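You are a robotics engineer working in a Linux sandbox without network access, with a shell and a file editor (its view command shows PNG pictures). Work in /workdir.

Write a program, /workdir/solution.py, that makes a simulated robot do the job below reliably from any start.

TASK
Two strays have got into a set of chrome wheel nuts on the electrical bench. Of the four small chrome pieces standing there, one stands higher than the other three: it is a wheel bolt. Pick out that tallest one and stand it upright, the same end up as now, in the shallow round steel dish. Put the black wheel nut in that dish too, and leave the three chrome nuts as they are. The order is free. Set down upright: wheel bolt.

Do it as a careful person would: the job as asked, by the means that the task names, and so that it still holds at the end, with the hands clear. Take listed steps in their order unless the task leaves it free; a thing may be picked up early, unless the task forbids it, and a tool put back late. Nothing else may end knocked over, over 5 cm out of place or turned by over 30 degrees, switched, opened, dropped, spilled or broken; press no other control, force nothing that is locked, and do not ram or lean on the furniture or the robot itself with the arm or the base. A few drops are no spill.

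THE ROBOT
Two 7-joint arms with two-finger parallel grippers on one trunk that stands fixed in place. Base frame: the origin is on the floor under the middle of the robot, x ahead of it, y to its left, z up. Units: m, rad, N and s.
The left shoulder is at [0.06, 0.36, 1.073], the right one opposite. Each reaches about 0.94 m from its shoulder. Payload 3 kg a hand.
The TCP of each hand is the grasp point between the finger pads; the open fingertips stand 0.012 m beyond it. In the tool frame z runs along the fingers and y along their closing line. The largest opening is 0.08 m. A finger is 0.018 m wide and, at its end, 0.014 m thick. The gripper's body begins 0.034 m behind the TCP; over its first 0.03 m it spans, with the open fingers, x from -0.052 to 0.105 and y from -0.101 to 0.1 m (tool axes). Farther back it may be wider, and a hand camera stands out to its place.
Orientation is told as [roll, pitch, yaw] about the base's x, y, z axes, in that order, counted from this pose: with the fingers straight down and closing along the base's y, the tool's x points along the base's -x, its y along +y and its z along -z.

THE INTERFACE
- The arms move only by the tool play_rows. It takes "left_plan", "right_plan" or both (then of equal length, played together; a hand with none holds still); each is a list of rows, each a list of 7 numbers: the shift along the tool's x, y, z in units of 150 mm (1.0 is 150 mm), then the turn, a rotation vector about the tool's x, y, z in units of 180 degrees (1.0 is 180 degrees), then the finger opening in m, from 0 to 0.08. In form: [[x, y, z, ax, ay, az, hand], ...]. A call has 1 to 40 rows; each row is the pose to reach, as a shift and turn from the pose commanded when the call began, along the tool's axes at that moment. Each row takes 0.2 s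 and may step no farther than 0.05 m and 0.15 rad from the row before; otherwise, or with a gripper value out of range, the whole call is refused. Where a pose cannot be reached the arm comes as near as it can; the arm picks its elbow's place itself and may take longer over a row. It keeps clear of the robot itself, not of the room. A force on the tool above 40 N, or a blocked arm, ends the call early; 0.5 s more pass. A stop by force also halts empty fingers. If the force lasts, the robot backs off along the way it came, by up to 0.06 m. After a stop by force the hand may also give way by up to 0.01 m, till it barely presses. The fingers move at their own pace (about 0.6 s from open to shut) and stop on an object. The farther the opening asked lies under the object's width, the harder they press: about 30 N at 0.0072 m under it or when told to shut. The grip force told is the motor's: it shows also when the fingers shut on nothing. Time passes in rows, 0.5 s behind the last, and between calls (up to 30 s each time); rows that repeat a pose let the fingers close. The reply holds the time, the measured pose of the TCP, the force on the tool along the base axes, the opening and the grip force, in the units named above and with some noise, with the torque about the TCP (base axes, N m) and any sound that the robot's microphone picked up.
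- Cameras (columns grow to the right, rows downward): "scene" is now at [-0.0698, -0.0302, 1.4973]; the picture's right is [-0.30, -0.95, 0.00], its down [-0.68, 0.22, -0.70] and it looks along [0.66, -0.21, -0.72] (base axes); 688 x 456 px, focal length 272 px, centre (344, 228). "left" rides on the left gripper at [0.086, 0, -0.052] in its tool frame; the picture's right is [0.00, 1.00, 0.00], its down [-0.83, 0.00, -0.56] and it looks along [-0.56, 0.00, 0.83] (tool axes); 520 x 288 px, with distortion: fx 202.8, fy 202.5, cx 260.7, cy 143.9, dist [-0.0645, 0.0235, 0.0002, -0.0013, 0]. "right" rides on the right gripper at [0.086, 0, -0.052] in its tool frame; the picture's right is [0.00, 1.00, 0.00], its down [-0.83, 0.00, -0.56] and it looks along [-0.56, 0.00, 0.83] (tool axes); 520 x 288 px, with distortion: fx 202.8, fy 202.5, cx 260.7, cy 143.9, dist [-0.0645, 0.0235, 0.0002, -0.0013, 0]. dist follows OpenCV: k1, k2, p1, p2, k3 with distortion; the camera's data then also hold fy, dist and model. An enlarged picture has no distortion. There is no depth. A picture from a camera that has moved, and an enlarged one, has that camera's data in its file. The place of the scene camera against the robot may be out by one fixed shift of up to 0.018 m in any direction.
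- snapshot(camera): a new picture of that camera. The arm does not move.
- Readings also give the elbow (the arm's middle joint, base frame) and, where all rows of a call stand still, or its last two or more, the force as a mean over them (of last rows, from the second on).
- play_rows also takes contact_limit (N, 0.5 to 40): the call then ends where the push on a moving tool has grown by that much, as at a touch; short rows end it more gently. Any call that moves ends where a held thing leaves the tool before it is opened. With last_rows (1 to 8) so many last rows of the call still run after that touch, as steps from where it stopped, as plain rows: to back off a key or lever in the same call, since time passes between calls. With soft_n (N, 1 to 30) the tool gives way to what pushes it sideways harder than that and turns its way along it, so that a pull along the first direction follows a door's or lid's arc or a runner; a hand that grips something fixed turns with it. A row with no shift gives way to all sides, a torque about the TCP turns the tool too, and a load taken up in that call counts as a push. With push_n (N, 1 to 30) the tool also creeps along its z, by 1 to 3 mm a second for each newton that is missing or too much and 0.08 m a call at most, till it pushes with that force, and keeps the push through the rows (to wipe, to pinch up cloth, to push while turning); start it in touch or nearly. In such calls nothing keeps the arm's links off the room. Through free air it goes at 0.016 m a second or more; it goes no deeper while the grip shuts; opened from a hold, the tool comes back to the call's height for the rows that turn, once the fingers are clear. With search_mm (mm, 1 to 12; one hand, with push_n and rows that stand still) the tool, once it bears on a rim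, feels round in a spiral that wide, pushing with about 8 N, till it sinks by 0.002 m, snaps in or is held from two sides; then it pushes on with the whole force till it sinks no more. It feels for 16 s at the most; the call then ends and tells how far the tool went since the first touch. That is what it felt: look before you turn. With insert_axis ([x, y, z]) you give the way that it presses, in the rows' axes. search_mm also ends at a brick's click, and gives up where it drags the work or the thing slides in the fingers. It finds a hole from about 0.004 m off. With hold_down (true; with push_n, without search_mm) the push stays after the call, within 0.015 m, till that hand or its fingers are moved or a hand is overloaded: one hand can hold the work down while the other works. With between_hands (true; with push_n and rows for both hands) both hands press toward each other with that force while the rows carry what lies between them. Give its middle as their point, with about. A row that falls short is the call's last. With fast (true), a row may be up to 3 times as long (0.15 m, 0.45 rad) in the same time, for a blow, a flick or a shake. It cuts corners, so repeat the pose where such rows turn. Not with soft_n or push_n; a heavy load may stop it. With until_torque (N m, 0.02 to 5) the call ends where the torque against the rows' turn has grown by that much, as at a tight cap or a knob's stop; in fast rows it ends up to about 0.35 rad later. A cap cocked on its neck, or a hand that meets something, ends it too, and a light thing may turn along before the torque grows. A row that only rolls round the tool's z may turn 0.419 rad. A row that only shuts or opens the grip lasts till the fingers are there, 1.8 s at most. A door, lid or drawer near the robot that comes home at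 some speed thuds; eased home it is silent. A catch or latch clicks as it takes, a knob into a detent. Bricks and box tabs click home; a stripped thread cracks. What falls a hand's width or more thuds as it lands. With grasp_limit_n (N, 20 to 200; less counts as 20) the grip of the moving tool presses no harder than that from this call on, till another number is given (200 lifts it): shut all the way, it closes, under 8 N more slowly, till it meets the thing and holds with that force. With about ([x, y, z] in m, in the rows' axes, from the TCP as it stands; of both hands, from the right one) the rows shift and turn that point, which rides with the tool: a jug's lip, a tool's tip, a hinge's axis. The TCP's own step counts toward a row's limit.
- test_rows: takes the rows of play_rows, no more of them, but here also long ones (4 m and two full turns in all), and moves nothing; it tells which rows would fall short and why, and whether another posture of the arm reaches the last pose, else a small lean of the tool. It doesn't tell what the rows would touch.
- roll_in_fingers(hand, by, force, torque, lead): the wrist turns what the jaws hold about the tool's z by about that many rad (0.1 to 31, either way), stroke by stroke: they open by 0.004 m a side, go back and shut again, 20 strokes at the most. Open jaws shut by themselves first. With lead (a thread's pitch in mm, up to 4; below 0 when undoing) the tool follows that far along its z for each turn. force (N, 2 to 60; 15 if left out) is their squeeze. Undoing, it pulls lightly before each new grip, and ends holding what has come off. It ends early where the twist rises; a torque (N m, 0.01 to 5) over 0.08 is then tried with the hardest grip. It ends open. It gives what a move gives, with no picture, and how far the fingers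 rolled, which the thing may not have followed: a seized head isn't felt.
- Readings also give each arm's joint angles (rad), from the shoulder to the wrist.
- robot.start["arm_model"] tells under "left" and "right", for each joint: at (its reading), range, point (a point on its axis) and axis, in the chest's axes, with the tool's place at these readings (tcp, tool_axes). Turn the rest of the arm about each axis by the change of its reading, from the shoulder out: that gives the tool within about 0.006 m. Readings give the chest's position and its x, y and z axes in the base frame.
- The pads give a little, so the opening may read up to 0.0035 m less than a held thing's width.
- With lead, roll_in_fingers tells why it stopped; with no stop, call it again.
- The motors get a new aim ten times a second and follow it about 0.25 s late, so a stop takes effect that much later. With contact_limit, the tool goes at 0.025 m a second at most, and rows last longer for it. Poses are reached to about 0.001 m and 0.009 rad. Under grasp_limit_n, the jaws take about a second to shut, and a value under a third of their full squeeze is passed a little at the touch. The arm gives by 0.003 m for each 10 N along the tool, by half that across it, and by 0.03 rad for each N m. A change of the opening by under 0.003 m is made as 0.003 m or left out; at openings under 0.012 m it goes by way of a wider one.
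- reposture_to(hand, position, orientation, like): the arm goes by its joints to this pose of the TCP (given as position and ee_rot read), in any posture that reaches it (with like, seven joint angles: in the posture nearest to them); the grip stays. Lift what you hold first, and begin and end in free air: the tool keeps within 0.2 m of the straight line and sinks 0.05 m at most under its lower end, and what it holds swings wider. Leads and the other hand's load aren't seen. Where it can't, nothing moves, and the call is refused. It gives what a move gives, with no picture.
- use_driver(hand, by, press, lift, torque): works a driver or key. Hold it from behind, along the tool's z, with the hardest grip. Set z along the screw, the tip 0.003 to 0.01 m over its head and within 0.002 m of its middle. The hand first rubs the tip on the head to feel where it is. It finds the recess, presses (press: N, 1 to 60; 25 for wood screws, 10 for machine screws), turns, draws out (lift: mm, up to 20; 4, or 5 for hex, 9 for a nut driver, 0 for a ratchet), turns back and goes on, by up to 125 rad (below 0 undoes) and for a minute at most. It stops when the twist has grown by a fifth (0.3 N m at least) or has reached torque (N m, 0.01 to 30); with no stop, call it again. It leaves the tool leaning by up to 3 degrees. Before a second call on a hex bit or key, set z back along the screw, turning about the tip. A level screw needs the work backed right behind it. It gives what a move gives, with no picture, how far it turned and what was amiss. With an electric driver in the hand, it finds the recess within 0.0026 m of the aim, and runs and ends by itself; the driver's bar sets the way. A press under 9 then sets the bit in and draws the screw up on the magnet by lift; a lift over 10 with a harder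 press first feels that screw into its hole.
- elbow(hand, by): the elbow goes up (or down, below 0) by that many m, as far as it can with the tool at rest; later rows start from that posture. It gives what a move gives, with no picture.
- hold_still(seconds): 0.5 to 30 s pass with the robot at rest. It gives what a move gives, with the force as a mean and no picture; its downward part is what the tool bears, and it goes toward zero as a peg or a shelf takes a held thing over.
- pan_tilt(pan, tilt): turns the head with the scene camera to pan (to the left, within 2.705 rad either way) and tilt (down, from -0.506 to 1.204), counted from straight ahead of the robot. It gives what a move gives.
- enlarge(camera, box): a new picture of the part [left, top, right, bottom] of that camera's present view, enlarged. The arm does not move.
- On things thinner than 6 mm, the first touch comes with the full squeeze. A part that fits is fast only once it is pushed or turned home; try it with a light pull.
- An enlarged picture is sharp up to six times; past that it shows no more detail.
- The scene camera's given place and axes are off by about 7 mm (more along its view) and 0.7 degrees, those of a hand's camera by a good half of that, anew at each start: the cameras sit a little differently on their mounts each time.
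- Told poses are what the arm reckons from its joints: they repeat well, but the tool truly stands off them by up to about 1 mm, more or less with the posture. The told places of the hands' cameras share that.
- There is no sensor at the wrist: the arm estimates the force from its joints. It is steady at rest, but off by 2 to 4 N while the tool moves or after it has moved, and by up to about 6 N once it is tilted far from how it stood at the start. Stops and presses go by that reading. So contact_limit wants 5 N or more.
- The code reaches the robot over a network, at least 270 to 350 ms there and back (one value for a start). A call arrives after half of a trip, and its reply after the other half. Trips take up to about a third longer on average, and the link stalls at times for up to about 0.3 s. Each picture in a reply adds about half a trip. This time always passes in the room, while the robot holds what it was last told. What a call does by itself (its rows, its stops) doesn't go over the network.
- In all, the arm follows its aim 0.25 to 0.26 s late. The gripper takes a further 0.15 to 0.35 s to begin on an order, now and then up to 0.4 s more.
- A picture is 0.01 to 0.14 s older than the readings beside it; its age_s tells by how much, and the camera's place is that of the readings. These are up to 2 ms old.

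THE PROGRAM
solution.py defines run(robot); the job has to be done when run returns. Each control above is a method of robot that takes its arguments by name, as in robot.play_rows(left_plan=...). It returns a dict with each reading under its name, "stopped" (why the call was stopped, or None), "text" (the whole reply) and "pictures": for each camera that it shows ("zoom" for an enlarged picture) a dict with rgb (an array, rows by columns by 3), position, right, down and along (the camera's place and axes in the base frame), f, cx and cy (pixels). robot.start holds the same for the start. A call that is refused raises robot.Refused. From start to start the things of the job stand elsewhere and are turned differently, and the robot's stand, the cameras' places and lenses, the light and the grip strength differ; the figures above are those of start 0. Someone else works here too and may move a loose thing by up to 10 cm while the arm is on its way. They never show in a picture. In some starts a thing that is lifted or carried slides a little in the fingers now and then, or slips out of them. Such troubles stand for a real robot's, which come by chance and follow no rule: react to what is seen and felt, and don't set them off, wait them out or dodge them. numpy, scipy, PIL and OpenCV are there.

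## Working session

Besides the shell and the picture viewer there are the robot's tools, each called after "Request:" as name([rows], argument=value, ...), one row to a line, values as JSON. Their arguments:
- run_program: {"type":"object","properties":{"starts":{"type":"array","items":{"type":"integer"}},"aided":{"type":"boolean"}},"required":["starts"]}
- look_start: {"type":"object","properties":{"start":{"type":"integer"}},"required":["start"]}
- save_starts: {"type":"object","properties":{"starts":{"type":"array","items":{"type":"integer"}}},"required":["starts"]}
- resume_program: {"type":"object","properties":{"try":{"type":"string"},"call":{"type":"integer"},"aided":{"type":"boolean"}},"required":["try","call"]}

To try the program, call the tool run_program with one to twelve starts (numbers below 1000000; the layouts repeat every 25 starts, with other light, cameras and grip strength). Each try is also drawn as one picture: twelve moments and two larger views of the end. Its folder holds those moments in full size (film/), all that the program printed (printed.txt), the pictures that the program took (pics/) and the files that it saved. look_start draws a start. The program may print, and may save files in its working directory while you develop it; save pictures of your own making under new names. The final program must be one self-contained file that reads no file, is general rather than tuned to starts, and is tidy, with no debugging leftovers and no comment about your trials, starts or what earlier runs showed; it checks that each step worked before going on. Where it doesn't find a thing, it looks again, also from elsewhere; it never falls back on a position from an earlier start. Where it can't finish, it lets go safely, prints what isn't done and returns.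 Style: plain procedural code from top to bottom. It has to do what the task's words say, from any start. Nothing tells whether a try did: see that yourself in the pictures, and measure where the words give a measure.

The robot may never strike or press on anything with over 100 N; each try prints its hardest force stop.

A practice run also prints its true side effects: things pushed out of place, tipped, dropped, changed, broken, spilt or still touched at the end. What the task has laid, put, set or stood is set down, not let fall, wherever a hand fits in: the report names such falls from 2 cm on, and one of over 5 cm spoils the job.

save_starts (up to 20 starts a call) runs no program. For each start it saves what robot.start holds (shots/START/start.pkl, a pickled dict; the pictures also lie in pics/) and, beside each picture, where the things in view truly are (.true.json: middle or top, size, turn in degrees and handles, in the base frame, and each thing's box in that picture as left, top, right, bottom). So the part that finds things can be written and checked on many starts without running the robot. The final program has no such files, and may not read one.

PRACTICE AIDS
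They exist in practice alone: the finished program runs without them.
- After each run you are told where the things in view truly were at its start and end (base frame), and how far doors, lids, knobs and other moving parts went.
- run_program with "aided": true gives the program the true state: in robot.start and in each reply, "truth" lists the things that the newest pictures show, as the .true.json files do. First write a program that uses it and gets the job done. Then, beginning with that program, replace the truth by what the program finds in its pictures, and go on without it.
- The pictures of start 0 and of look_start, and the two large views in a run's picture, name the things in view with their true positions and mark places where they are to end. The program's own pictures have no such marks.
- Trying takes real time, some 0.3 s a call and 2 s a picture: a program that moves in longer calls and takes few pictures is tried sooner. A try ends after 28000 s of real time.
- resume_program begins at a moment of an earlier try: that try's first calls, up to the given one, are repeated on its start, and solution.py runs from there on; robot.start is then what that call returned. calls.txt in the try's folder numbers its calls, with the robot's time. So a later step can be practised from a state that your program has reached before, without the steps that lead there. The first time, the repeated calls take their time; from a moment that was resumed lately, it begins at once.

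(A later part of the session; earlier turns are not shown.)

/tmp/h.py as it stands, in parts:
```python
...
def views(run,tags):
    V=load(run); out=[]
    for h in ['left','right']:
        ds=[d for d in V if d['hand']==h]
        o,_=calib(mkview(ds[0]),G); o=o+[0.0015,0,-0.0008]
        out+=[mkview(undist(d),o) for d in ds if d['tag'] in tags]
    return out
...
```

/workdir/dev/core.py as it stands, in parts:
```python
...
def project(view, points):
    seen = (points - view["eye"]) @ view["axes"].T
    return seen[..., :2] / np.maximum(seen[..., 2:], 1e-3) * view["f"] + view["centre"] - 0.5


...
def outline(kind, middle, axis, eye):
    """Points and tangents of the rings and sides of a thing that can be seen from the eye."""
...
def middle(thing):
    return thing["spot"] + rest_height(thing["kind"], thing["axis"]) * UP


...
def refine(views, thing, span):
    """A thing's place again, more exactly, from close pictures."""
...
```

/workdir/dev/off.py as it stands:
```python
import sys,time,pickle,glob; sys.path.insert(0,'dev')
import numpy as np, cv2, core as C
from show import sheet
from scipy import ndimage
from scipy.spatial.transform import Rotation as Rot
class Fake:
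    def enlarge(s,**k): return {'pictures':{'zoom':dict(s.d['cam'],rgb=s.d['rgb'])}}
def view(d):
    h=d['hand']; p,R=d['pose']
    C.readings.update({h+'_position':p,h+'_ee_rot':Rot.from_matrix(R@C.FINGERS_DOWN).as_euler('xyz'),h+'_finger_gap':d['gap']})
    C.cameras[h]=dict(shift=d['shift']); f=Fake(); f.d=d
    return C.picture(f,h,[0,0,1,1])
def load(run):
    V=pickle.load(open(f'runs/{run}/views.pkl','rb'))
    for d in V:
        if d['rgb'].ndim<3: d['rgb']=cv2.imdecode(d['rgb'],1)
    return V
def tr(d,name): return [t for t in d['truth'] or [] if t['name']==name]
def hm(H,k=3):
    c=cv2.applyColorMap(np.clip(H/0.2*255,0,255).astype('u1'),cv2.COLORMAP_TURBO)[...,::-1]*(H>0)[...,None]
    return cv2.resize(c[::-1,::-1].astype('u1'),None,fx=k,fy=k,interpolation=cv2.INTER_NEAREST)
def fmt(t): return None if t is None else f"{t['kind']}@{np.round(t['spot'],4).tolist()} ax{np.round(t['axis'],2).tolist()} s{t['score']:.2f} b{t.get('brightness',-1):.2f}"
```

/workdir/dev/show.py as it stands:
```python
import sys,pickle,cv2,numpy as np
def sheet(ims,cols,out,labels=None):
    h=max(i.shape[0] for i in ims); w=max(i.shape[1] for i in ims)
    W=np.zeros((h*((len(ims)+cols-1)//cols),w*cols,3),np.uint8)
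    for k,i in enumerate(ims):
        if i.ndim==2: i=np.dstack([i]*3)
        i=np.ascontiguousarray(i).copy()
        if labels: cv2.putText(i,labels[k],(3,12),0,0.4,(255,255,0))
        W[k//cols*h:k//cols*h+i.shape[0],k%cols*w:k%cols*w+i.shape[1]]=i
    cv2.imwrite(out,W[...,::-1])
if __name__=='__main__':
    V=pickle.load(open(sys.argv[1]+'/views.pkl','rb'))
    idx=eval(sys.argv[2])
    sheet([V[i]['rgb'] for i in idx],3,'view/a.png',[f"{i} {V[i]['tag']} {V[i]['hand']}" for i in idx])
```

Request:
run_program(starts=[1,0], aided=true)

```text
start 1: the program ran to its end; ended at 552 s after 329 calls; force stops 0; side effects: none; picture: runs/010_start1/film.png
truly, at the start (base frame, m): wheel bolt middle [0.729, 0.293, 0.884], turned -117.0 degrees; top dish top [0.753, -0.17, 0.874], turned -148.0 degrees; black wheel nut middle [0.72, -0.328, 0.875], turned 143.0 degrees; chrome wheel nut middle [0.713, 0.15, 0.875], turned 0.0 degrees; steel parts dish middle [0.753, -0.17, 0.885], turned -148.0 degrees; chrome wheel nut middle [0.713, 0.25, 0.875], turned 0.0 degrees; chrome wheel nut middle [0.713, -0.05, 0.875], turned 0.0 degrees; sooty spark plug middle [0.89, 0.15, 0.907], turned 0.0 degrees; sooty spark plug middle [0.89, 0.205, 0.907], turned 0.0 degrees; new spark plug middle [0.89, 0.095, 0.907], turned 0.0 degrees; brake fluid sample jar middle [0.91, -0.32, 0.915], turned -90.0 degrees; sample cup middle [0.89, -0.2, 0.89], turned 0.0 degrees; spark plug stand middle [0.89, 0.15, 0.871], turned -90.0 degrees
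truly, at the end (base frame, m): wheel bolt middle [0.729, 0.293, 0.884], turned -117.0 degrees; top dish top [0.753, -0.17, 0.874], turned -148.0 degrees; black wheel nut middle [0.758, -0.178, 0.889], turned 130.0 degrees; rusty long bolt middle [0.79, 0.585, 0.87], turned -90.0 degrees; rusty long bolt middle [0.847, 0.585, 0.87], turned -84.0 degrees; chrome wheel nut middle [0.713, 0.25, 0.875], turned 0.0 degrees; red charger clip middle [0.885, -0.62, 0.871], turned -90.0 degrees
truly, parts that move: blast guard turns from 0 (shut) to 100 (open) degrees: -0 at the start, -0 to -0 on the way, -0 at the end; grinder stop key slides from 0 (shut) to 4 (open) mm: -0 at the start, -0 to -0 on the way, -0 at the end; grinder wheels turns from 0 (shut) to 360 (open) degrees: 0 at the start, 0 to 0 on the way, 0 at the end; grinder start key slides from 0 (shut) to 4 (open) mm: -0 at the start, -0 to -0 on the way, -0 at the end; plug spark key slides from 0 (shut) to 4 (open) mm: -0 at the start, -0 to -0 on the way, -0 at the end; fluid tester probe slides from 0 (shut) to 70 (open) mm: 0 at the start, 0 to 0 on the way, 0 at the end; bulbs drawer slides from 0 (shut) to 374 (open) mm: 0 at the start, 0 to 0 on the way, 0 at the end; spark plugs drawer slides from 0 (shut) to 374 (open) mm: 0 at the start, 0 to 0 on the way, 0 at the end
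Not done: the wheel bolt was not seen set down in the dish as asked.

start 0: the program ran to its end; ended at 428 s after 225 calls; force stops 0; side effects: none; picture: runs/010_start0/film.png
truly, at the start (base frame, m): wheel bolt middle [0.778, -0.02, 0.884], turned 172.0 degrees; top dish top [0.892, 0.025, 0.874], turned -1.0 degrees; black wheel nut middle [0.759, -0.252, 0.875], turned 100.0 degrees; chrome wheel nut middle [0.711, 0.2, 0.875], turned 0.0 degrees; chrome wheel nut middle [0.711, 0.3, 0.875], turned 0.0 degrees; chrome wheel nut middle [0.711, 0.0, 0.875], turned 0.0 degrees; sooty spark plug middle [0.89, 0.2, 0.907], turned 0.0 degrees; new spark plug middle [0.89, 0.145, 0.907], turned 0.0 degrees; sooty spark plug middle [0.89, 0.255, 0.907], turned 0.0 degrees; spark plug stand middle [0.89, 0.2, 0.871], turned -90.0 degrees; steel parts dish middle [0.892, 0.025, 0.885], turned -1.0 degrees
truly, at the end (base frame, m): wheel bolt middle [0.877, 0.047, 0.898], turned -180.0 degrees; top dish top [0.891, 0.024, 0.874], turned 1.0 degrees; black wheel nut middle [0.886, 0.015, 0.889], turned 180.0 degrees; rusty long bolt middle [0.79, 0.635, 0.87], turned -90.0 degrees; chrome wheel nut middle [0.711, 0.3, 0.875], turned 0.0 degrees; rusty long bolt middle [0.847, 0.635, 0.87], turned -84.0 degrees; red charger clip middle [0.885, -0.57, 0.871], turned -90.0 degrees; motorcycle battery middle [0.89, -0.7, 0.919], turned -90.0 degrees
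truly, parts that move: blast guard turns from 0 (shut) to 100 (open) degrees: -0 at the start, -0 to -0 on the way, -0 at the end; grinder stop key slides from 0 (shut) to 4 (open) mm: -0 at the start, -0 to -0 on the way, -0 at the end; grinder wheels turns from 0 (shut) to 360 (open) degrees: 0 at the start, 0 to 0 on the way, 0 at the end; grinder start key slides from 0 (shut) to 4 (open) mm: -0 at the start, -0 to -0 on the way, -0 at the end; plug spark key slides from 0 (shut) to 4 (open) mm: -0 at the start, -0 to -0 on the way, -0 at the end; fluid tester probe slides from 0 (shut) to 70 (open) mm: 0 at the start, 0 to 0 on the way, 0 at the end; bulbs drawer slides from 0 (shut) to 374 (open) mm: 0 at the start, 0 to 0 on the way, 0 at the end; hand tools drawer slides from 0 (shut) to 374 (open) mm: 0 at the start, 0 to 0 on the way, 0 at the end
```

```bash
cd /workdir; cut -c1-330 runs/010_start1/log.txt | grep -v "  repo" | head -120
```

```text
  13.7    truth 0 wheel bolt ([0.729, 0.293, 0.884], 0)
  13.7    truth 0 top dish ([0.753, -0.17, 0.874], None)
  13.7    truth 0 black wheel nut ([0.72, -0.328, 0.875], 0)
  13.7 calibrate left [ 1.5  2.8 -9.2] True [0.4s v0]
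  51.4 calibrate right [ 0.2 -1.7  5. ] True [0.4s v13]
  94.3 candidates 9 seeds:  [1.9s v28]
  94.3 identify none nut [1.9s v28]
  94.3 candidates 9 seeds: bolt@[0.7861, -0.1751, 0.874] ax[-1.0, 0.0, -0.1] s0.27 b-1.00 [2.5s v28]
  94.3 identify none bolt [2.5s v28]
  94.3 inspect_dish dish@[0.7531, -0.1709, 0.86] ax[0.0, 0.0, 1.0] s0.63 b-1.00 [4.7s v28]
  94.3 candidates 79 seeds: nut@[0.7188, -0.33, 0.86] ax[0.0, 0.0, 1.0] s1.01 b-1.00 [0.8s v28]
 110.2 identify nut@[0.7196, -0.3294, 0.86] ax[0.0, 0.0, 1.0] s0.77 b0.23 asnut 0.77 [0.1s v31]
 110.2 candidates 61 seeds: bolt@[0.7318, 0.2935, 0.86] ax[0.0, 0.0, 1.0] s0.47 b-1.00 | bolt@[0.7118, -0.0518, 0.86] ax[0.0, 0.0, 1.0] s0.41 b-1.00 | bolt@[0.7135, 0.25, 0.86] ax[0.0, 0.0, 1.0] s0.39 b-1.00 [0.7s v31]
 123.4 identify none bolt [0.1s v34]
 137.3 identify none bolt [0.1s v37]
 149.9 identify none bolt [0.1s v40]
 158.0 identify none bolt [0.1s v43]
 158.0 candidates 94 seeds: bolt@[0.8465, 0.6265, 0.86] ax[-0.0, -1.0, -0.1] s0.58 b-1.00 | bolt@[0.7918, 0.6282, 0.86] ax[-0.0, -1.0, -0.1] s0.55 b-1.00 | bolt@[0.7318, 0.2935, 0.86] ax[0.0, 0.0, 1.0] s0.47 b-1.00 [26.2s v43]
 194.4 identify none bolt [0.4s v46]
 205.3 identify none bolt [0.4s v49]
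 216.7 identify none bolt [0.4s v52]
 230.1 identify none bolt [0.4s v55]
 230.1 survey dish@[0.7531, -0.1709, 0.86] ax[0.0, 0.0, 1.0] s0.63 b-1.00 front 0.692 | nut@[0.7196, -0.3294, 0.86] ax[0.0, 0.0, 1.0] s0.77 b-1.00 [48.6s v55]
 236.0 choose_plan nut dish right cost 0.22 short 0.0 end 0.0 pick [0.72, -0.329, 0.885, 3.491, -0.262] place [0.763, -0.171, 0.899, 3.142, -0.262] room 30.0 15.1 [1.2s v55]
 238.8 refine nut@[0.7204, -0.328, 0.86] ax[0.0, 0.0, 1.0] s1.07 b-1.00 moved 1.6 [0.0s v56]
 245.0 refine nut@[0.7213, -0.3272, 0.86] ax[0.0, 0.0, 1.0] s0.95 b-1.00 moved 1.2 [0.0s v57]
 247.1 set_fingers 0.000 -> 0.0191 [0.0s v57]
 247.1 pick_up ok [0.1s v57]
 247.1 route 16 rows z 36 57 60 99 105 69 [0.0s v57]
 247.1    STOP stopped in row 8 (right hand): the held thing left the tool; the commanded pose is now the
 249.6 follow FAIL right miss [-0.0083, -0.1123, -0.0016, 0.2186, 0.0038] gap 0.0 F [-1.0, 0.1, -0.3] {} J  [0.0s v57]
 251.0 set_fingers 0.029 -> 0.029 [0.0s v57]
 251.0 transfer False [0.1s v57]
 258.2    truth 58 black wheel nut ([0.749, -0.309, 0.875], 0)
 263.7 candidates 9 seeds:  [1.8s v60]
 263.7 identify none nut [1.8s v60]
 263.7 candidates 9 seeds: bolt@[0.7861, -0.1751, 0.874] ax[-1.0, 0.0, -0.1] s0.28 b-1.00 [2.3s v60]
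 263.7 identify none bolt [2.4s v60]
 263.7 inspect_dish dish@[0.7517, -0.1709, 0.86] ax[0.0, 0.0, 1.0] s0.60 b-1.00 [4.4s v60]
 278.4 candidates 60 seeds: nut@[0.7478, -0.3102, 0.86] ax[0.0, 0.0, 1.0] s0.99 b-1.00 [11.8s v63]
 298.7 identify nut@[0.7478, -0.3102, 0.86] ax[0.0, 0.0, 1.0] s0.82 b0.24 asnut 0.82 [0.3s v66]
 298.7 search_near nut@[0.7478, -0.3102, 0.86] ax[0.0, 0.0, 1.0] s0.82 b-1.00 [12.2s v66]
 298.7 look_again True [16.6s v66]
 304.2 choose_plan nut dish right cost 0.24 short 0.0 end 0.0 pick [0.748, -0.31, 0.885, 2.094, -0.087] place [0.757, -0.18, 0.899, 2.094, -0.087] room 31.0 15.7 [1.2s v66]
 306.9 refine nut@[0.7486, -0.3096, 0.86] ax[0.0, 0.0, 1.0] s1.10 b-1.00 moved 1.0 [0.0s v67]
 312.9 refine nut@[0.7495, -0.3105, 0.86] ax[0.0, 0.0, 1.0] s1.00 b-1.00 moved 1.2 [0.0s v68]
 315.1 set_fingers 0.000 -> 0.0207 [0.0s v68]
 315.1 pick_up ok [0.1s v68]
 315.1 route 13 rows z 35 58 88 103 76 [0.0s v68]
 318.6    truth 69 black wheel nut ([0.756, -0.179, 0.927], 0)
 318.6 refine dish@[0.7531, -0.1703, 0.86] ax[0.0, 0.0, 1.0] s0.63 b-1.00 moved 1.5 [0.0s v69]
 322.5    STOP stopped in row 16 (right hand): the force on the tool changed by as much as was asked; the
 326.6 follow FAIL right miss [-0.0002, 0.0005, 0.004, -0.0036, 0.0013] gap 0.02 F [-1.2, 0.3, 0.5] {'contact_limit': 5} J  [0.0s v69]
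 326.6 lower True dz 0.0 F [-1.2, 0.3, 0.5] [0.0s v69]
 328.3 set_fingers 0.029 -> 0.029 [0.0s v69]
 328.3 transfer True [0.2s v69]
 336.5    truth 70 black wheel nut ([0.758, -0.178, 0.889], 0)
 342.0 candidates 9 seeds: nut@[0.7576, -0.1793, 0.874] ax[0.0, 0.0, 1.0] s0.88 b-1.00 [1.8s v72]
 342.0 identify nut@[0.7568, -0.1793, 0.874] ax[0.0, 0.0, 1.0] s0.75 b0.19 asnut 0.75 [1.8s v72]
 342.0 candidates 9 seeds: bolt@[0.7906, -0.1667, 0.874] ax[-0.96, -0.26, -0.1] s0.29 b-1.00 | bolt@[0.771, -0.1829, 0.874] ax[0.96, -0.26, -0.1] s0.25 b-1.00 [2.2s v72]
 342.0 identify none bolt [2.3s v72]
 342.0 inspect_dish dish@[0.7534, -0.1709, 0.86] ax[0.0, 0.0, 1.0] s0.61 b-1.00 [4.2s v72]
 342.0 look_again True [4.2s v72]
 433.1 candidates 9 seeds: nut@[0.7573, -0.1793, 0.874] ax[0.0, 0.0, 1.0] s0.90 b-1.00 [1.6s v99]
 433.1 identify nut@[0.7573, -0.1793, 0.874] ax[0.0, 0.0, 1.0] s0.74 b0.18 asnut 0.74 [1.6s v99]
 433.1 candidates 9 seeds: bolt@[0.7903, -0.1653, 0.874] ax[-0.96, -0.26, -0.1] s0.29 b-1.00 | bolt@[0.7721, -0.1829, 0.874] ax[0.96, -0.26, -0.1] s0.25 b-1.00 [2.3s v99]
 433.1 identify none bolt [2.4s v99]
 433.1 inspect_dish dish@[0.7531, -0.1709, 0.86] ax[0.0, 0.0, 1.0] s0.65 b-1.00 [4.2s v99]
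 433.1 candidates 47 seeds: bolt@[0.73, 0.2918, 0.86] ax[0.0, 0.0, 1.0] s0.45 b-1.00 | bolt@[0.7118, 0.25, 0.86] ax[0.0, 0.0, 1.0] s0.45 b-1.00 | bolt@[0.7118, -0.0518, 0.86] ax[0.0, 0.0, 1.0] s0.37 b-1.00 [0.5s v99]
 449.7 identify none bolt [0.3s v102]
 459.1 identify none bolt [0.4s v105]
 473.4 identify none bolt [0.4s v108]
 486.7 identify none bolt [0.4s v111]
 486.7 candidates 78 seeds: bolt@[0.8465, 0.6265, 0.86] ax[-0.0, -1.0, -0.1] s0.57 b-1.00 | bolt@[0.7918, 0.6265, 0.86] ax[-0.0, -1.0, -0.1] s0.56 b-1.00 | bolt@[0.73, 0.2918, 0.86] ax[0.0, 0.0, 1.0] s0.45 b-1.00 [19.3s v111]
 516.9 identify none bolt [0.4s v114]
 525.5 identify none bolt [0.4s v117]
 536.9 identify none bolt [0.3s v120]
 547.0 identify none bolt [0.4s v123]
 547.0 survey dish@[0.7531, -0.1709, 0.86] ax[0.0, 0.0, 1.0] s0.65 b-1.00 front 0.689 | nut@[0.7573, -0.1793, 0.874] ax[0.0, 0.0, 1.0] s0.74 b-1.00 [40.2s v123]
 552.0 END
```

```bash
cd /workdir; cut -c1-260 runs/010_start0/log.txt | head -130
```

```text
   0.0    repo [-0.29, -0.09, 0.0, 2.12, 0.0, 0.8, -3.43] [-0.178, -0.204, -0.127, 2.138, 0.129, 0.831, -3.517]
   7.0    repo [-0.0, 0.24, 0.0, 1.68, 0.0, 0.8, -3.14] [-0.147, 0.291, 0.161, 1.728, -0.093, 0.531, -3.079]
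  13.8    truth 0 wheel bolt ([0.778, -0.02, 0.884], 0)
  13.8    truth 0 top dish ([0.892, 0.025, 0.874], None)
  13.8    truth 0 black wheel nut ([0.759, -0.252, 0.875], 0)
  13.8 calibrate left [ 2.5 -3.5  3. ] True [0.3s v0]
  18.1    repo [0.29, 0.39, 0.0, 1.47, 0.0, 0.8, -2.81] [0.456, 0.405, -0.175, 1.553, -0.182, 0.623, -2.709]
  27.8    repo [0.37, -0.13, 0.0, 2.18, 0.0, 0.8, -2.73] [0.026, -0.089, 0.356, 2.182, -0.387, 0.511, -2.464]
  35.5    repo [-0.0, -0.29, 0.0, 2.38, 0.0, 0.8, -3.14] [0.337, -0.23, -0.337, 2.36, -0.173, 0.4, -3.018]
  44.0    repo [-0.29, -0.09, 0.0, 2.12, 0.0, 0.8, -3.43] [-0.227, -0.206, -0.082, 2.14, 0.136, 0.829, -3.526]
  48.7    repo [0.0, 0.24, 0.0, 1.68, 0.0, 0.8, -3.14] [-0.096, 0.288, 0.105, 1.73, -0.056, 0.527, -3.107]
  53.1 calibrate right [0.  5.8 5.3] True [0.2s v13]
  57.3    repo [0.29, 0.39, 0.0, 1.47, 0.0, 0.8, -2.81] [0.459, 0.405, -0.18, 1.552, -0.182, 0.627, -2.707]
  66.6    repo [0.37, -0.13, 0.0, 2.18, 0.0, 0.8, -2.73] [0.007, -0.089, 0.374, 2.182, -0.375, 0.511, -2.471]
  74.7    repo [0.0, -0.29, 0.0, 2.38, 0.0, 0.8, -3.14] [0.337, -0.229, -0.337, 2.358, -0.171, 0.403, -3.021]
  83.1    repo [-0.29, -0.09, 0.0, 2.12, 0.0, 0.8, -3.43] [-0.229, -0.204, -0.084, 2.138, 0.141, 0.834, -3.533]
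  90.0    repo [0.27, 0.59, 0.0, 1.21, 0.0, 0.8, -2.84] [0.387, 0.539, -0.129, 1.342, -0.161, 0.691, -2.751]
  98.9 candidates 9 seeds:  [1.8s v28]
  98.9 identify none nut [1.8s v28]
  98.9 candidates 9 seeds:  [2.6s v28]
  98.9 identify none bolt [2.6s v28]
  98.9 inspect_dish dish@[0.8918, 0.0251, 0.86] ax[0.0, 0.0, 1.0] s0.64 b-1.00 [4.6s v28]
  98.9 candidates 90 seeds: nut@[0.757, -0.2517, 0.86] ax[0.0, 0.0, 1.0] s1.01 b-1.00 [0.9s v28]
  98.9    repo [-0.29, -0.09, 0.0, 2.12, 0.0, 0.8, -3.43] [-0.209, -0.202, -0.098, 2.138, 0.131, 0.827, -3.519]
 110.0    repo [-0.02, -0.05, 0.0, 2.07, 0.0, 0.8, -3.16] [-0.105, 0.01, 0.084, 2.101, 0.024, 0.435, -3.183]
 118.9 identify nut@[0.7584, -0.2517, 0.86] ax[0.0, 0.0, 1.0] s0.76 b0.25 asnut 0.76 [0.1s v31]
 118.9 candidates 51 seeds: bolt@[0.777, -0.0195, 0.86] ax[0.0, 0.0, 1.0] s0.52 b-1.00 | bolt@[0.71, 0.3012, 0.86] ax[0.0, 0.0, 1.0] s0.47 b-1.00 | bolt@[0.71, 0.2012, 0.86] ax[0.0, 0.0, 1.0] s0.38 b-1.00 [0.6s v31]
 118.9    repo [0.32, 0.14, 0.0, 1.81, 0.0, 0.8, -2.78] [0.428, 0.185, -0.096, 1.854, -0.321, 0.559, -2.581]
 127.7 identify bolt@[0.777, -0.0195, 0.86] ax[0.0, 0.0, 1.0] s0.63 b0.82 asnut 0.39 [0.1s v34]
 127.7 survey dish@[0.8918, 0.0251, 0.86] ax[0.0, 0.0, 1.0] s0.64 b-1.00 front 0.692 | nut@[0.7584, -0.2517, 0.86] ax[0.0, 0.0, 1.0] s0.76 b-1.00 | bolt@[0.777, -0.0195, 0.86] ax[0.0, 0.0, 1.0] s0.63 b-1.00 [18.3s v34]
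 127.7    repo [0.15, 0.04, 0.0, 1.95, 0.0, 0.8, -2.94] [-0.082, 0.176, 0.22, 1.963, -0.517, 0.257, -2.567]
 133.4 choose_plan nut dish right cost 1.85 short 0.0 end 0.0 pick [0.758, -0.252, 0.885, 3.142, -0.785] place [0.887, 0.016, 0.899, 3.665, -0.785] room 21.5 0.7 [0.4s v34]
 136.2    truth 35 black wheel nut ([0.751, -0.327, 0.875], 0)
 136.2 refine nut@[0.7427, -0.2481, 0.86] ax[0.0, 0.0, 1.0] s0.14 b-1.00 moved 16.1 [0.0s v35]
 136.2 pick_up NONE [0.0s v35]
 136.2 transfer False [0.0s v35]
 140.3    repo [-0.02, -0.05, 0.0, 2.06, 0.0, 0.8, -3.16] [-0.333, 0.016, 0.318, 2.096, 0.012, 0.428, -3.17]
 143.3    truth 36 black wheel nut ([0.749, -0.342, 0.875], 0)
 148.8 candidates 70 seeds: nut@[0.7488, -0.3412, 0.86] ax[0.0, 0.0, 1.0] s1.01 b-1.00 [14.6s v38]
 148.8    repo [-0.16, -0.05, 0.0, 2.06, 0.0, 0.8, -3.32] [-0.339, 0.012, 0.18, 2.093, 0.204, 0.454, -3.457]
 173.8 identify nut@[0.748, -0.3418, 0.86] ax[0.0, 0.0, 1.0] s0.79 b0.25 asnut 0.79 [0.3s v41]
 173.8 search_near nut@[0.748, -0.3418, 0.86] ax[0.0, 0.0, 1.0] s0.79 b-1.00 [15.0s v41]
 173.8 look_again True [15.0s v41]
 173.8    repo [0.03, -0.02, 0.0, 2.03, 0.0, 0.8, -3.11] [-0.44, 0.129, 0.457, 2.059, -0.26, 0.192, -2.915]
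 177.5 choose_plan nut dish right cost 1.85 short 0.0 end 0.0 pick [0.748, -0.342, 0.885, 3.142, -0.785] place [0.887, 0.016, 0.899, 3.665, -0.785] room 21.5 0.7 [0.4s v41]
 180.3 refine nut@[0.7494, -0.3418, 0.86] ax[0.0, 0.0, 1.0] s0.82 b-1.00 moved 1.4 [0.0s v42]
 186.4 refine nut@[0.7502, -0.3418, 0.86] ax[0.0, 0.0, 1.0] s1.04 b-1.00 moved 0.8 [0.0s v43]
 188.6 set_fingers 0.000 -> 0.0206 [0.0s v43]
 188.6 pick_up ok [0.1s v43]
 188.6 route 31 rows z 35 56 57 59 60 62 63 65 87 102 78 [0.0s v43]
 188.6    STOP stopped in row 12 (right hand): the held thing left the tool; the commanded pose is now th
 191.7 follow FAIL right miss [-0.1192, -0.237, -0.0183, -0.371, 0.0004] gap 0.0 F [-0.6, 2.2, 2.1] {} J  [0.0s v43]
 193.4 set_fingers 0.029 -> 0.029 [0.0s v43]
 193.4 transfer False [0.1s v43]
 198.0    repo [0.03, -0.02, 0.0, 2.02, 0.0, 0.8, -3.11] [-0.152, 0.042, 0.183, 2.065, -0.047, 0.431, -3.074]
 201.1    truth 44 black wheel nut ([0.767, -0.254, 0.875], 0)
 206.6 candidates 70 seeds: nut@[0.7662, -0.2533, 0.86] ax[0.0, 0.0, 1.0] s1.07 b-1.00 [14.2s v46]
 206.6    repo [-0.02, -0.02, 0.0, 2.03, 0.0, 0.8, -3.16] [-0.358, 0.04, 0.34, 2.066, 0.002, 0.438, -3.164]
 230.8 identify nut@[0.7662, -0.2533, 0.86] ax[0.0, 0.0, 1.0] s0.81 b0.25 asnut 0.81 [0.3s v49]
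 230.8 search_near nut@[0.7662, -0.2533, 0.86] ax[0.0, 0.0, 1.0] s0.81 b-1.00 [14.6s v49]
 230.8 look_again True [14.6s v49]
 230.8    repo [0.15, 0.16, 0.0, 1.79, 0.0, 0.8, -2.35] [0.707, 0.265, -0.546, 1.801, -0.672, 0.607, -1.932]
 235.9 choose_plan nut dish right cost 1.88 short 0.0 end 0.0 pick [0.766, -0.253, 0.885, 2.618, -0.785] place [0.887, 0.016, 0.899, 3.665, -0.785] room 21.5 0.7 [0.4s v49]
 238.7 refine nut@[0.7668, -0.2533, 0.86] ax[0.0, 0.0, 1.0] s0.82 b-1.00 moved 0.6 [0.0s v50]
 244.6 refine nut@[0.7676, -0.2541, 0.86] ax[0.0, 0.0, 1.0] s0.82 b-1.00 moved 1.2 [0.0s v51]
 246.7 set_fingers 0.000 -> 0.021 [0.0s v51]
 246.7 pick_up ok [0.1s v51]
 246.7 route 25 rows z 36 57 59 60 62 64 91 102 78 [0.0s v51]
 252.6    truth 52 black wheel nut ([0.888, 0.017, 0.926], 0)
 252.6 refine dish@[0.8918, 0.0251, 0.86] ax[0.0, 0.0, 1.0] s0.81 b-1.00 moved 0.0 [0.0s v52]
 256.4    STOP stopped in row 17 (right hand): the force on the tool changed by as much as was asked; the
 260.9 follow FAIL right miss [0.0, -0.0003, 0.0049, -0.003, -0.0016] gap 0.021 F [0.3, 2.7, 1.3] {'contact_limit': 5} J  [0.0s v52]
 260.9 lower True dz 0.9 F [0.3, 2.7, 1.3] [0.0s v52]
 262.5 set_fingers 0.029 -> 0.0287 [0.0s v52]
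 262.5 transfer True [0.2s v52]
 266.2    repo [-0.29, -0.09, 0.0, 2.12, 0.0, 0.8, -3.43] [-0.251, -0.206, -0.059, 2.142, 0.145, 0.827, -3.529]
 271.2    repo [0.27, 0.6, 0.0, 1.2, 0.0, 0.8, -2.84] [0.386, 0.55, -0.127, 1.326, -0.155, 0.7, -2.754]
 274.7    truth 53 top dish ([0.891, 0.024, 0.874], None)
 274.7    truth 53 black wheel nut ([0.886, 0.015, 0.889], 0)
 280.2 candidates 9 seeds: nut@[0.8856, 0.0159, 0.874] ax[0.0, 0.0, 1.0] s0.94 b-1.00 [1.7s v55]
 280.2 identify nut@[0.8856, 0.0159, 0.874] ax[0.0, 0.0, 1.0] s0.72 b0.20 asnut 0.72 [1.8s v55]
 280.2 candidates 9 seeds: bolt@[0.9242, 0.0201, 0.874] ax[-1.0, 0.0, -0.1] s0.29 b-1.00 | bolt@[0.8638, 0.0173, 0.874] ax[0.0, 0.0, 1.0] s0.29 b-1.00 [2.4s v55]
 280.2 identify none bolt [2.5s v55]
 280.2 inspect_dish dish@[0.8898, 0.0243, 0.86] ax[0.0, 0.0, 1.0] s0.66 b-1.00 [4.4s v55]
 280.2 look_again True [4.4s v55]
 280.2    repo [0.49, 0.54, 0.0, 1.28, 0.0, 0.8, -0.46] [0.323, 0.529, 0.176, 1.391, 0.328, 0.607, -0.637]
 289.8 choose_plan bolt dish left cost 0.74 short 0.0 end 0.0 pick [0.777, -0.02, 0.898, -0.873, 0.698] place [0.878, 0.045, 0.912, -1.047, 0.698] room 16.8 7.2 [0.3s v55]
 292.7 refine bolt@[0.7804, -0.0229, 0.86] ax[0.0, 0.0, 1.0] s0.57 b-1.00 moved 4.8 [0.0s v56]
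 299.1 refine bolt@[0.781, -0.0235, 0.86] ax[0.0, 0.0, 1.0] s0.62 b-1.00 moved 0.8 [0.0s v57]
 301.8 set_fingers 0.000 -> 0.0115 [0.0s v57]
 301.8 pick_up ok [0.1s v57]
 301.8 route 12 rows z 52 93 116 108 [0.0s v57]
 301.8    STOP stopped in row 5 (left hand): the held thing left the tool; the commanded pose is now the 
 303.5 follow FAIL left miss [-0.0808, -0.06, -0.0022, 0.1495, -0.0051] gap 0.0 F [0.3, -1.1, 0.4] {} J  [0.0s v57]
 305.1 set_fingers 0.020 -> 0.0199 [0.0s v57]
 305.1 transfer False [0.1s v57]
 308.6    repo [0.27, 0.59, 0.0, 1.21, 0.0, 0.8, -2.84] [0.375, 0.538, -0.112, 1.342, -0.168, 0.698, -2.747]
 314.1    truth 58 wheel bolt ([0.777, -0.022, 0.884], 0)
 318.7 candidates 9 seeds: nut@[0.8864, 0.0173, 0.874] ax[0.0, 0.0, 1.0] s0.91 b-1.00 [1.8s v60]
 318.7 identify nut@[0.8856, 0.0165, 0.874] ax[0.0, 0.0, 1.0] s0.76 b0.21 asnut 0.75 [1.8s v60]
 318.7 candidates 9 seeds: bolt@[0.8632, 0.0173, 0.874] ax[0.0, 0.0, 1.0] s0.29 b-1.00 | bolt@[0.9236, 0.0201, 0.874] ax[-1.0, 0.0, -0.1] s0.27 b-1.00 | bolt@[0.8772, 0.0053, 0.874] ax[-0.7, -0.7, -0.1] s0.26 b-1.00 [2.4s v60]
 318.7 identify none bolt [2.5s v60]
 318.7 inspect_dish dish@[0.8906, 0.0243, 0.86] ax[0.0, 0.0, 1.0] s0.65 b-1.00 [4.5s v60]
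 318.7    repo [-0.29, -0.09, 0.0, 2.12, 0.0, 0.8, -3.43] [-0.223, -0.209, -0.086, 2.145, 0.138, 0.824, -3.527]
 328.0    repo [0.32, 0.21, 0.0, 1.73, 0.0, 0.8, -2.79] [0.44, 0.246, -0.115, 1.77, -0.302, 0.578, -2.595]
 337.7 candidates 75 seeds: bolt@[0.7753, -0.0217, 0.86] ax[0.0, 0.0, 1.0] s0.48 b-1.00 | bolt@[0.7093, 0.0015, 0.86] ax[0.0, 0.0, 1.0] s0.43 b-1.00 [19.2s v63]
 337.7    repo [0.32, 0.13, 0.0, 1.82, 0.0, 0.8, -2.79] [0.412, 0.178, -0.082, 1.864, -0.33, 0.555, -2.573]
 367.0 identify bolt@[0.7753, -0.0217, 0.86] ax[0.0, 0.0, 1.0] s0.58 b0.83 asnut 0.39 [0.3s v66]
 367.0 search_near bolt@[0.7753, -0.0217, 0.86] ax[0.0, 0.0, 1.0] s0.58 b-1.00 [19.6s v66]
 367.0 look_again True [24.1s v66]
 367.0    repo [-0.29, -0.09, 0.0, 2.12, 0.0, 0.8, -3.43] [-0.234, -0.204, -0.075, 2.143, 0.141, 0.822, -3.529]
 373.4    repo [0.49, 0.54, 0.0, 1.28, 0.0, 0.8, -0.45] [0.237, 0.534, 0.291, 1.405, 0.225, 0.585, -0.574]
 379.5 choose_plan bolt dish left cost 0.79 short 0.0 end 0.0 pick [0.775, -0.022, 0.898, -0.873, 0.698] place [0.879, 0.045, 0.912, -1.047, 0.698] room 16.8 6.5 [0.2s v66]
 382.5 refine bolt@[0.7795, -0.0253, 0.86] ax[0.0, 0.0, 1.0] s0.56 b-1.00 moved 5.6 [0.0s v67]
 388.6 refine bolt@[0.7795, -0.0253, 0.86] ax[0.0, 0.0, 1.0] s0.58 b-1.00 moved 0.0 [0.0s v68]
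 390.8 set_fingers 0.000 -> 0.0105 [0.0s v68]
 390.8 pick_up ok [0.1s v68]
 390.8 route 13 rows z 49 79 115 117 101 [0.0s v68]
 394.2    truth 69 wheel bolt ([0.876, 0.049, 0.946], 1)
 394.2 refine dish@[0.8914, 0.0229, 0.86] ax[0.0, 0.0, 1.0] s0.55 b-1.00 moved 1.7 [0.0s v69]
 398.7    STOP stopped in row 17 (left hand): the force on the tool changed by as much as was asked; the 
 402.9 follow FAIL left miss [0.0001, -0.0006, 0.0046, 0.0021, 0.0019] gap 0.0105 F [0.5, 0.9, 1.0] {'contact_limit': 5} J  [0.0s v69]
 402.9 lower True dz 0.6 F [0.5, 0.9, 1.0] [0.0s v69]
 404.3 set_fingers 0.020 -> 0.0203 [0.0s v69]
 404.3 transfer True [0.2s v69]
 408.0    repo [0.27, 0.59, 0.0, 1.21, 0.0, 0.8, -2.84] [0.387, 0.539, -0.129, 1.342, -0.157, 0.688, -2.754]
 413.3    truth 70 wheel bolt ([0.877, 0.047, 0.898], 0)
 419.0 candidates 9 seeds: nut@[0.8858, 0.0171, 0.874] ax[0.0, 0.0, 1.0] s0.91 b-1.00 [1.7s v72]
 419.0 identify nut@[0.8858, 0.0162, 0.874] ax[0.0, 0.0, 1.0] s0.74 b0.20 asnut 0.74 [1.7s v72]
 419.0 candidates 9 seeds: bolt@[0.8766, 0.0473, 0.874] ax[0.0, 0.0, 1.0] s0.48 b-1.00 | bolt@[0.864, 0.0171, 0.874] ax[0.0, 0.0, 1.0] s0.29 b-1.00 | bolt@[0.9244, 0.0213, 0.874] ax[-1.0, 0.0, -0.1] s0.28 b-1.00 [2.3s v72]
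```

```bash
cd /workdir; cat > /tmp/a1.py <<'EOF'
import sys; sys.path.insert(0,'/workdir/dev')
from off import *
def draw(v,t,col=(255,0,0),k=1):
    im=v['rgb'].copy()
    p,_=C.outline(t['kind'],C.middle(t),t['axis'],v['eye'])
    for q in C.project(v,p): cv2.circle(im,(int(round(q[0])),int(round(q[1]))),0,col,-1)
    return im
V=load('010_start1'); V0=load('010_start0')
ims=[];lab=[]
for W,idx,sp in [(V,[32,33,34],[0.729,0.293,0.86]),(V,[35,36,37],[0.713,-0.05,0.86]),(V0,[32,33,34],[0.778,-0.02,0.86])]:
    vs=[view(W[i]) for i in idx]
    b=C.refine(vs,dict(kind='bolt',spot=np.array(sp),axis=C.UP),0.004); n=C.refine(vs,dict(kind='nut',spot=np.array(sp),axis=C.UP),0.014)
    print(fmt(b),fmt(n))
    for v in vs: ims.append(draw(v,b))
vs=[view(V0[i]) for i in (56,57,67)]
for v in vs:
    b=C.refine([v],dict(kind='bolt',spot=np.array([0.777,-0.02,0.86]),axis=C.UP),0.014); print(fmt(b)); ims.append(draw(v,b))
sheet(ims,3,'view/a.png')
EOF
python3 /tmp/a1.py
```

```text
bolt@[0.7303, 0.2908, 0.86] ax[0.0, 0.0, 1.0] s0.38 b-1.00 nut@[0.7324, 0.2902, 0.86] ax[0.0, 0.0, 1.0] s0.24 b-1.00
bolt@[0.7117, -0.051, 0.86] ax[0.0, 0.0, 1.0] s0.28 b-1.00 nut@[0.7122, -0.0514, 0.86] ax[0.0, 0.0, 1.0] s0.57 b-1.00
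bolt@[0.7767, -0.0192, 0.86] ax[0.0, 0.0, 1.0] s0.57 b-1.00 nut@[0.7766, -0.0192, 0.86] ax[0.0, 0.0, 1.0] s0.39 b-1.00
bolt@[0.7806, -0.0228, 0.86] ax[0.0, 0.0, 1.0] s0.57 b-1.00
bolt@[0.7809, -0.0234, 0.86] ax[0.0, 0.0, 1.0] s0.62 b-1.00
bolt@[0.7798, -0.025, 0.86] ax[0.0, 0.0, 1.0] s0.58 b-1.00
```

View /workdir/view/a.png

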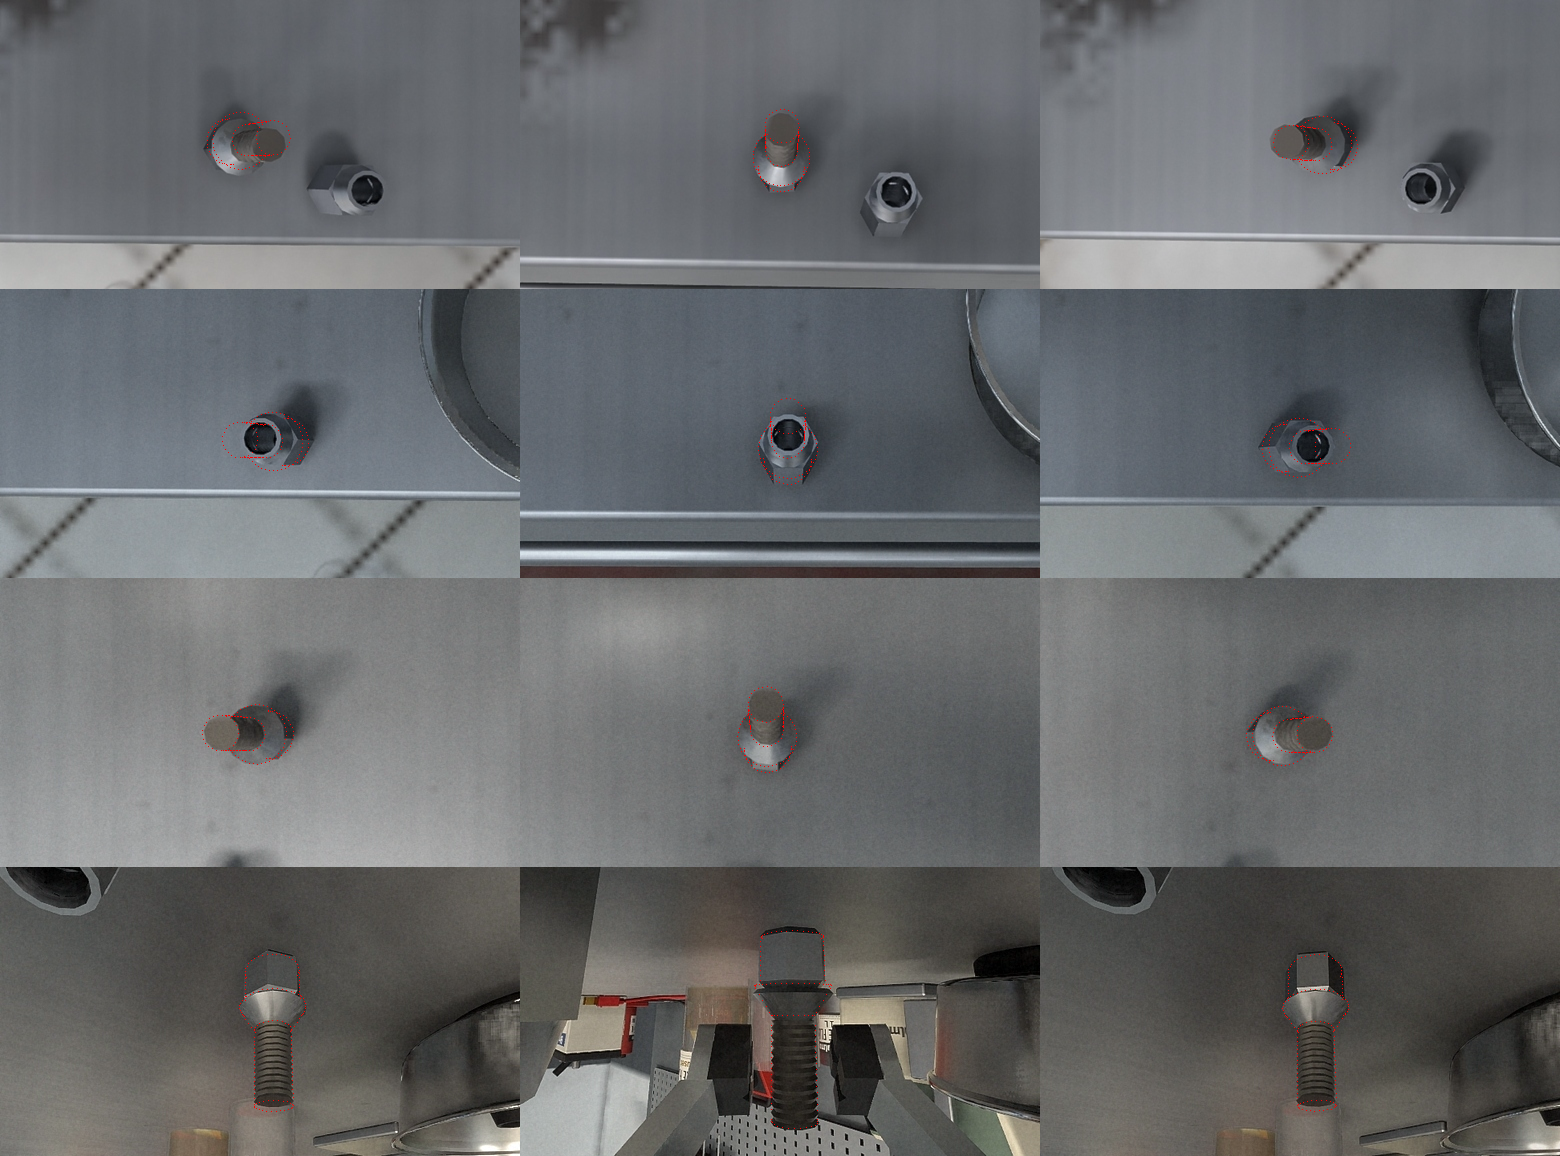

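```bash
cd /workdir; cat > /tmp/a2.py <<'EOF'
import sys; sys.path.insert(0,'/workdir/dev')
from off import *
import collections
for r in ['008_start0','008_start1','008_start3','008_start6','010_start0','010_start1']:
    V=load(r); print(r,len(V),collections.Counter(d['tag'] for d in V))
d=V[30]; print(d['truth'])
import os
for r in sorted(os.listdir('runs')):
    if os.path.exists(f'runs/{r}/views.pkl') and r<'008':
        V=pickle.load(open(f'runs/{r}/views.pkl','rb')); print(r,len(V),collections.Counter(d['tag'] for d in V), list(V[0].keys()))
EOF
python3 /tmp/a2.py | cut -c1-900
```

```text
008_start0 377 Counter({'survey': 312, 'inspect_dish': 45, 'pick_up': 16, 'calibrate': 2, 'transfer': 2})
008_start1 387 Counter({'survey': 336, 'inspect_dish': 42, 'pick_up': 7, 'calibrate': 2})
008_start3 390 Counter({'survey': 336, 'inspect_dish': 42, 'pick_up': 9, 'calibrate': 2, 'transfer': 1})
008_start6 403 Counter({'survey': 336, 'inspect_dish': 42, 'pick_up': 23, 'calibrate': 2})
010_start0 73 Counter({'survey': 24, 'confirm': 15, 'inspect_dish': 12, 'pick_up': 9, 'search_near': 9, 'calibrate': 2, 'transfer': 2})
010_start1 124 Counter({'confirm': 54, 'survey': 48, 'inspect_dish': 12, 'pick_up': 4, 'search_near': 3, 'calibrate': 2, 'transfer': 1})
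[{'name': 'wheel bolt', 'centre': [0.729, 0.293, 0.884], 'size': [0.02, 0.017, 0.048], 'yaw': -117.0, 'tilt': 0, 'foot_top_z': [0.86, 0.908]}, {'name': 'top dish', 'top': [0.753, -0.17, 0.874], 'size': [0.074, 0.074], 'yaw': -148.0}, {'name': 'black wheel nut', 'centre': [0.72, -0.328, 0.875], 'size': [0.022, 0.019, 0.03], 'yaw': 143.0, 'tilt': 0, 'foot_top_z': [0.86, 0.89]}, {'name': 'steel parts dish', 'centre': [0.753, -0.17, 0.885], 'size': [0.12, 0.117, 0.05], 'yaw': -148.0, 'tilt': 0, 'foot_top_z': [0.86, 0.91]}, {'name': 'rusty long bolt', 'centre': [0.79, 0.585, 0.87], 'size': [0.13, 0.021, 0.024], 'yaw': -90.0, 'tilt': 2, 'foot_top_z': [0.855, 0.885]}, {'name': 'rusty long bolt', 'centre': [0.847, 0.585, 0.87], 'size': [0.13, 0.021, 0.024], 'yaw': -84.0, 'tilt': 2, 'foot_top_z': [0.855, 0.885]}, {'name': 'chrome wheel nut', 'centre': [0.713, -0.05, 0.875], 'size': [0.022, 0.019,
005_start2 37 Counter({'frontz': 4, 'top': 4, 'topz': 4, 'fingers': 2, 'front': 2, 'hover': 2, 'hoverz': 2, 'atz': 2, 'gripz': 2, 'liftz': 2, 'over': 2, 'overz': 2, 'lowz': 2, 'after': 2, 'afterz': 2, 'end': 1}) ['tag', 'hand', 'cam', 'pose', 'gap', 'truth', 'rgb']
005_start4 37 Counter({'frontz': 4, 'top': 4, 'topz': 4, 'fingers': 2, 'front': 2, 'hover': 2, 'hoverz': 2, 'atz': 2, 'gripz': 2, 'liftz': 2, 'over': 2, 'overz': 2, 'lowz': 2, 'after': 2, 'afterz': 2, 'end': 1}) ['tag', 'hand', 'cam', 'pose', 'gap', 'truth', 'rgb']
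006_start0 35 Counter({'frontz': 4, 'top': 4, 'topz': 4, 'fingers': 2, 'front': 2, 'hover': 2, 'hoverz': 2, 'atz': 2, 'gripz': 2, 'liftz': 2, 'over': 2, 'overz': 2, 'after': 2, 'afterz': 2, 'end': 1}) ['tag', 'hand', 'cam', 'pose', 'gap', 'truth', 'rgb']
006_start1 36 Counter({'frontz': 4, 'top': 4, 'topz': 4, 'fingers': 2, 'front': 2, 'hover': 2, 'hoverz': 2, 'atz': 2, 'gripz': 2, 'liftz': 2, 'over': 2, 'overz': 2, 'lowz': 2, 'after': 2, 'afterz': 2}) ['tag', 'hand', 'cam', 'pose', 'gap', 'truth', 'rgb']
006_start10 37 Counter({'frontz': 4, 'top': 4, 'topz': 4, 'fingers': 2, 'front': 2, 'hover': 2, 'hoverz': 2, 'atz': 2, 'gripz': 2, 'liftz': 2, 'over': 2, 'overz': 2, 'lowz': 2, 'after': 2, 'afterz': 2, 'end': 1}) ['tag', 'hand', 'cam', 'pose', 'gap', 'truth', 'rgb']
006_start11 35 Counter({'frontz': 4, 'top': 4, 'topz': 4, 'fingers': 2, 'front': 2, 'hover': 2, 'hoverz': 2, 'atz': 2, 'gripz': 2, 'liftz': 2, 'over': 2, 'overz': 2, 'after': 2, 'afterz': 2, 'end': 1}) ['tag', 'hand', 'cam', 'pose', 'gap', 'truth', 'rgb']
006_start3 35 Counter({'frontz': 4, 'top': 4, 'topz': 4, 'fingers': 2, 'front': 2, 'hover': 2, 'hoverz': 2, 'atz': 2, 'gripz': 2, 'liftz': 2, 'over': 2, 'overz': 2, 'after': 2, 'afterz': 2, 'end': 1}) ['tag', 'hand', 'cam', 'pose', 'gap', 'truth', 'rgb']
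006_start5 36 Counter({'frontz': 4, 'top': 4, 'topz': 4, 'fingers': 2, 'front': 2, 'hover': 2, 'hoverz': 2, 'atz': 2, 'gripz': 2, 'liftz': 2, 'over': 2, 'overz': 2, 'after': 2, 'afterz': 2, 'lowz': 1, 'end': 1}) ['tag', 'hand', 'cam', 'pose', 'gap', 'truth', 'rgb']
006_start6 37 Counter({'frontz': 4, 'top': 4, 'topz': 4, 'fingers': 2, 'front': 2, 'hover': 2, 'hoverz': 2, 'atz': 2, 'gripz': 2, 'liftz': 2, 'over': 2, 'overz': 2, 'lowz': 2, 'after': 2, 'afterz': 2, 'end': 1}) ['tag', 'hand', 'cam', 'pose', 'gap', 'truth', 'rgb']
006_start7 37 Counter({'frontz': 4, 'top': 4, 'topz': 4, 'fingers': 2, 'front': 2, 'hover': 2, 'hoverz': 2, 'atz': 2, 'gripz': 2, 'liftz': 2, 'over': 2, 'overz': 2, 'lowz': 2, 'after': 2, 'afterz': 2, 'end': 1}) ['tag', 'hand', 'cam', 'pose', 'gap', 'truth', 'rgb']
006_start8 39 Counter({'frontz': 4, 'top': 4, 'topz': 4, 'hover': 3, 'hoverz': 3, 'fingers': 2, 'front': 2, 'atz': 2, 'gripz': 2, 'liftz': 2, 'over': 2, 'overz': 2, 'lowz': 2, 'after': 2, 'afterz': 2, 'end': 1}) ['tag', 'hand', 'cam', 'pose', 'gap', 'truth', 'rgb']
006_start9 39 Counter({'frontz': 4, 'top': 4, 'topz': 4, 'hover': 3, 'hoverz': 3, 'fingers': 2, 'front': 2, 'atz': 2, 'gripz': 2, 'liftz': 2, 'over': 2, 'overz': 2, 'lowz': 2, 'after': 2, 'afterz': 2, 'end': 1}) ['tag', 'hand', 'cam', 'pose', 'gap', 'truth', 'rgb']
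007_start25 20 Counter({'stereo': 8, 'frontz': 4, 'fingers': 2, 'x': 2, 'lying': 2, 'lyingz': 2}) ['tag', 'hand', 'cam', 'pose', 'gap', 'truth', 'rgb']
007_start28 20 Counter({'stereo': 8, 'frontz': 4, 'fingers': 2, 'x': 2, 'lying': 2, 'lyingz': 2}) ['tag', 'hand', 'cam', 'pose', 'gap', 'truth', 'rgb']
007_start31 20 Counter({'stereo': 8, 'frontz': 4, 'fingers': 2, 'x': 2, 'lying': 2, 'lyingz': 2}) ['tag', 'hand', 'cam', 'pose', 'gap', 'truth', 'rgb']
007_start37 20 Counter({'stereo': 8, 'frontz': 4, 'fingers': 2, 'x': 2, 'lying': 2, 'lyingz': 2}) ['tag', 'hand', 'cam', 'pose', 'gap', 'truth', 'rgb']
007_start38 20 Counter({'stereo': 8, 'frontz': 4, 'fingers': 2, 'x': 2, 'lying': 2, 'lyingz': 2}) ['tag', 'hand', 'cam', 'pose', 'gap', 'truth', 'rgb']
007_start39 20 Counter({'stereo': 8, 'frontz': 4, 'fingers': 2, 'x': 2, 'lying': 2, 'lyingz': 2}) ['tag', 'hand', 'cam', 'pose', 'gap', 'truth', 'rgb']
```

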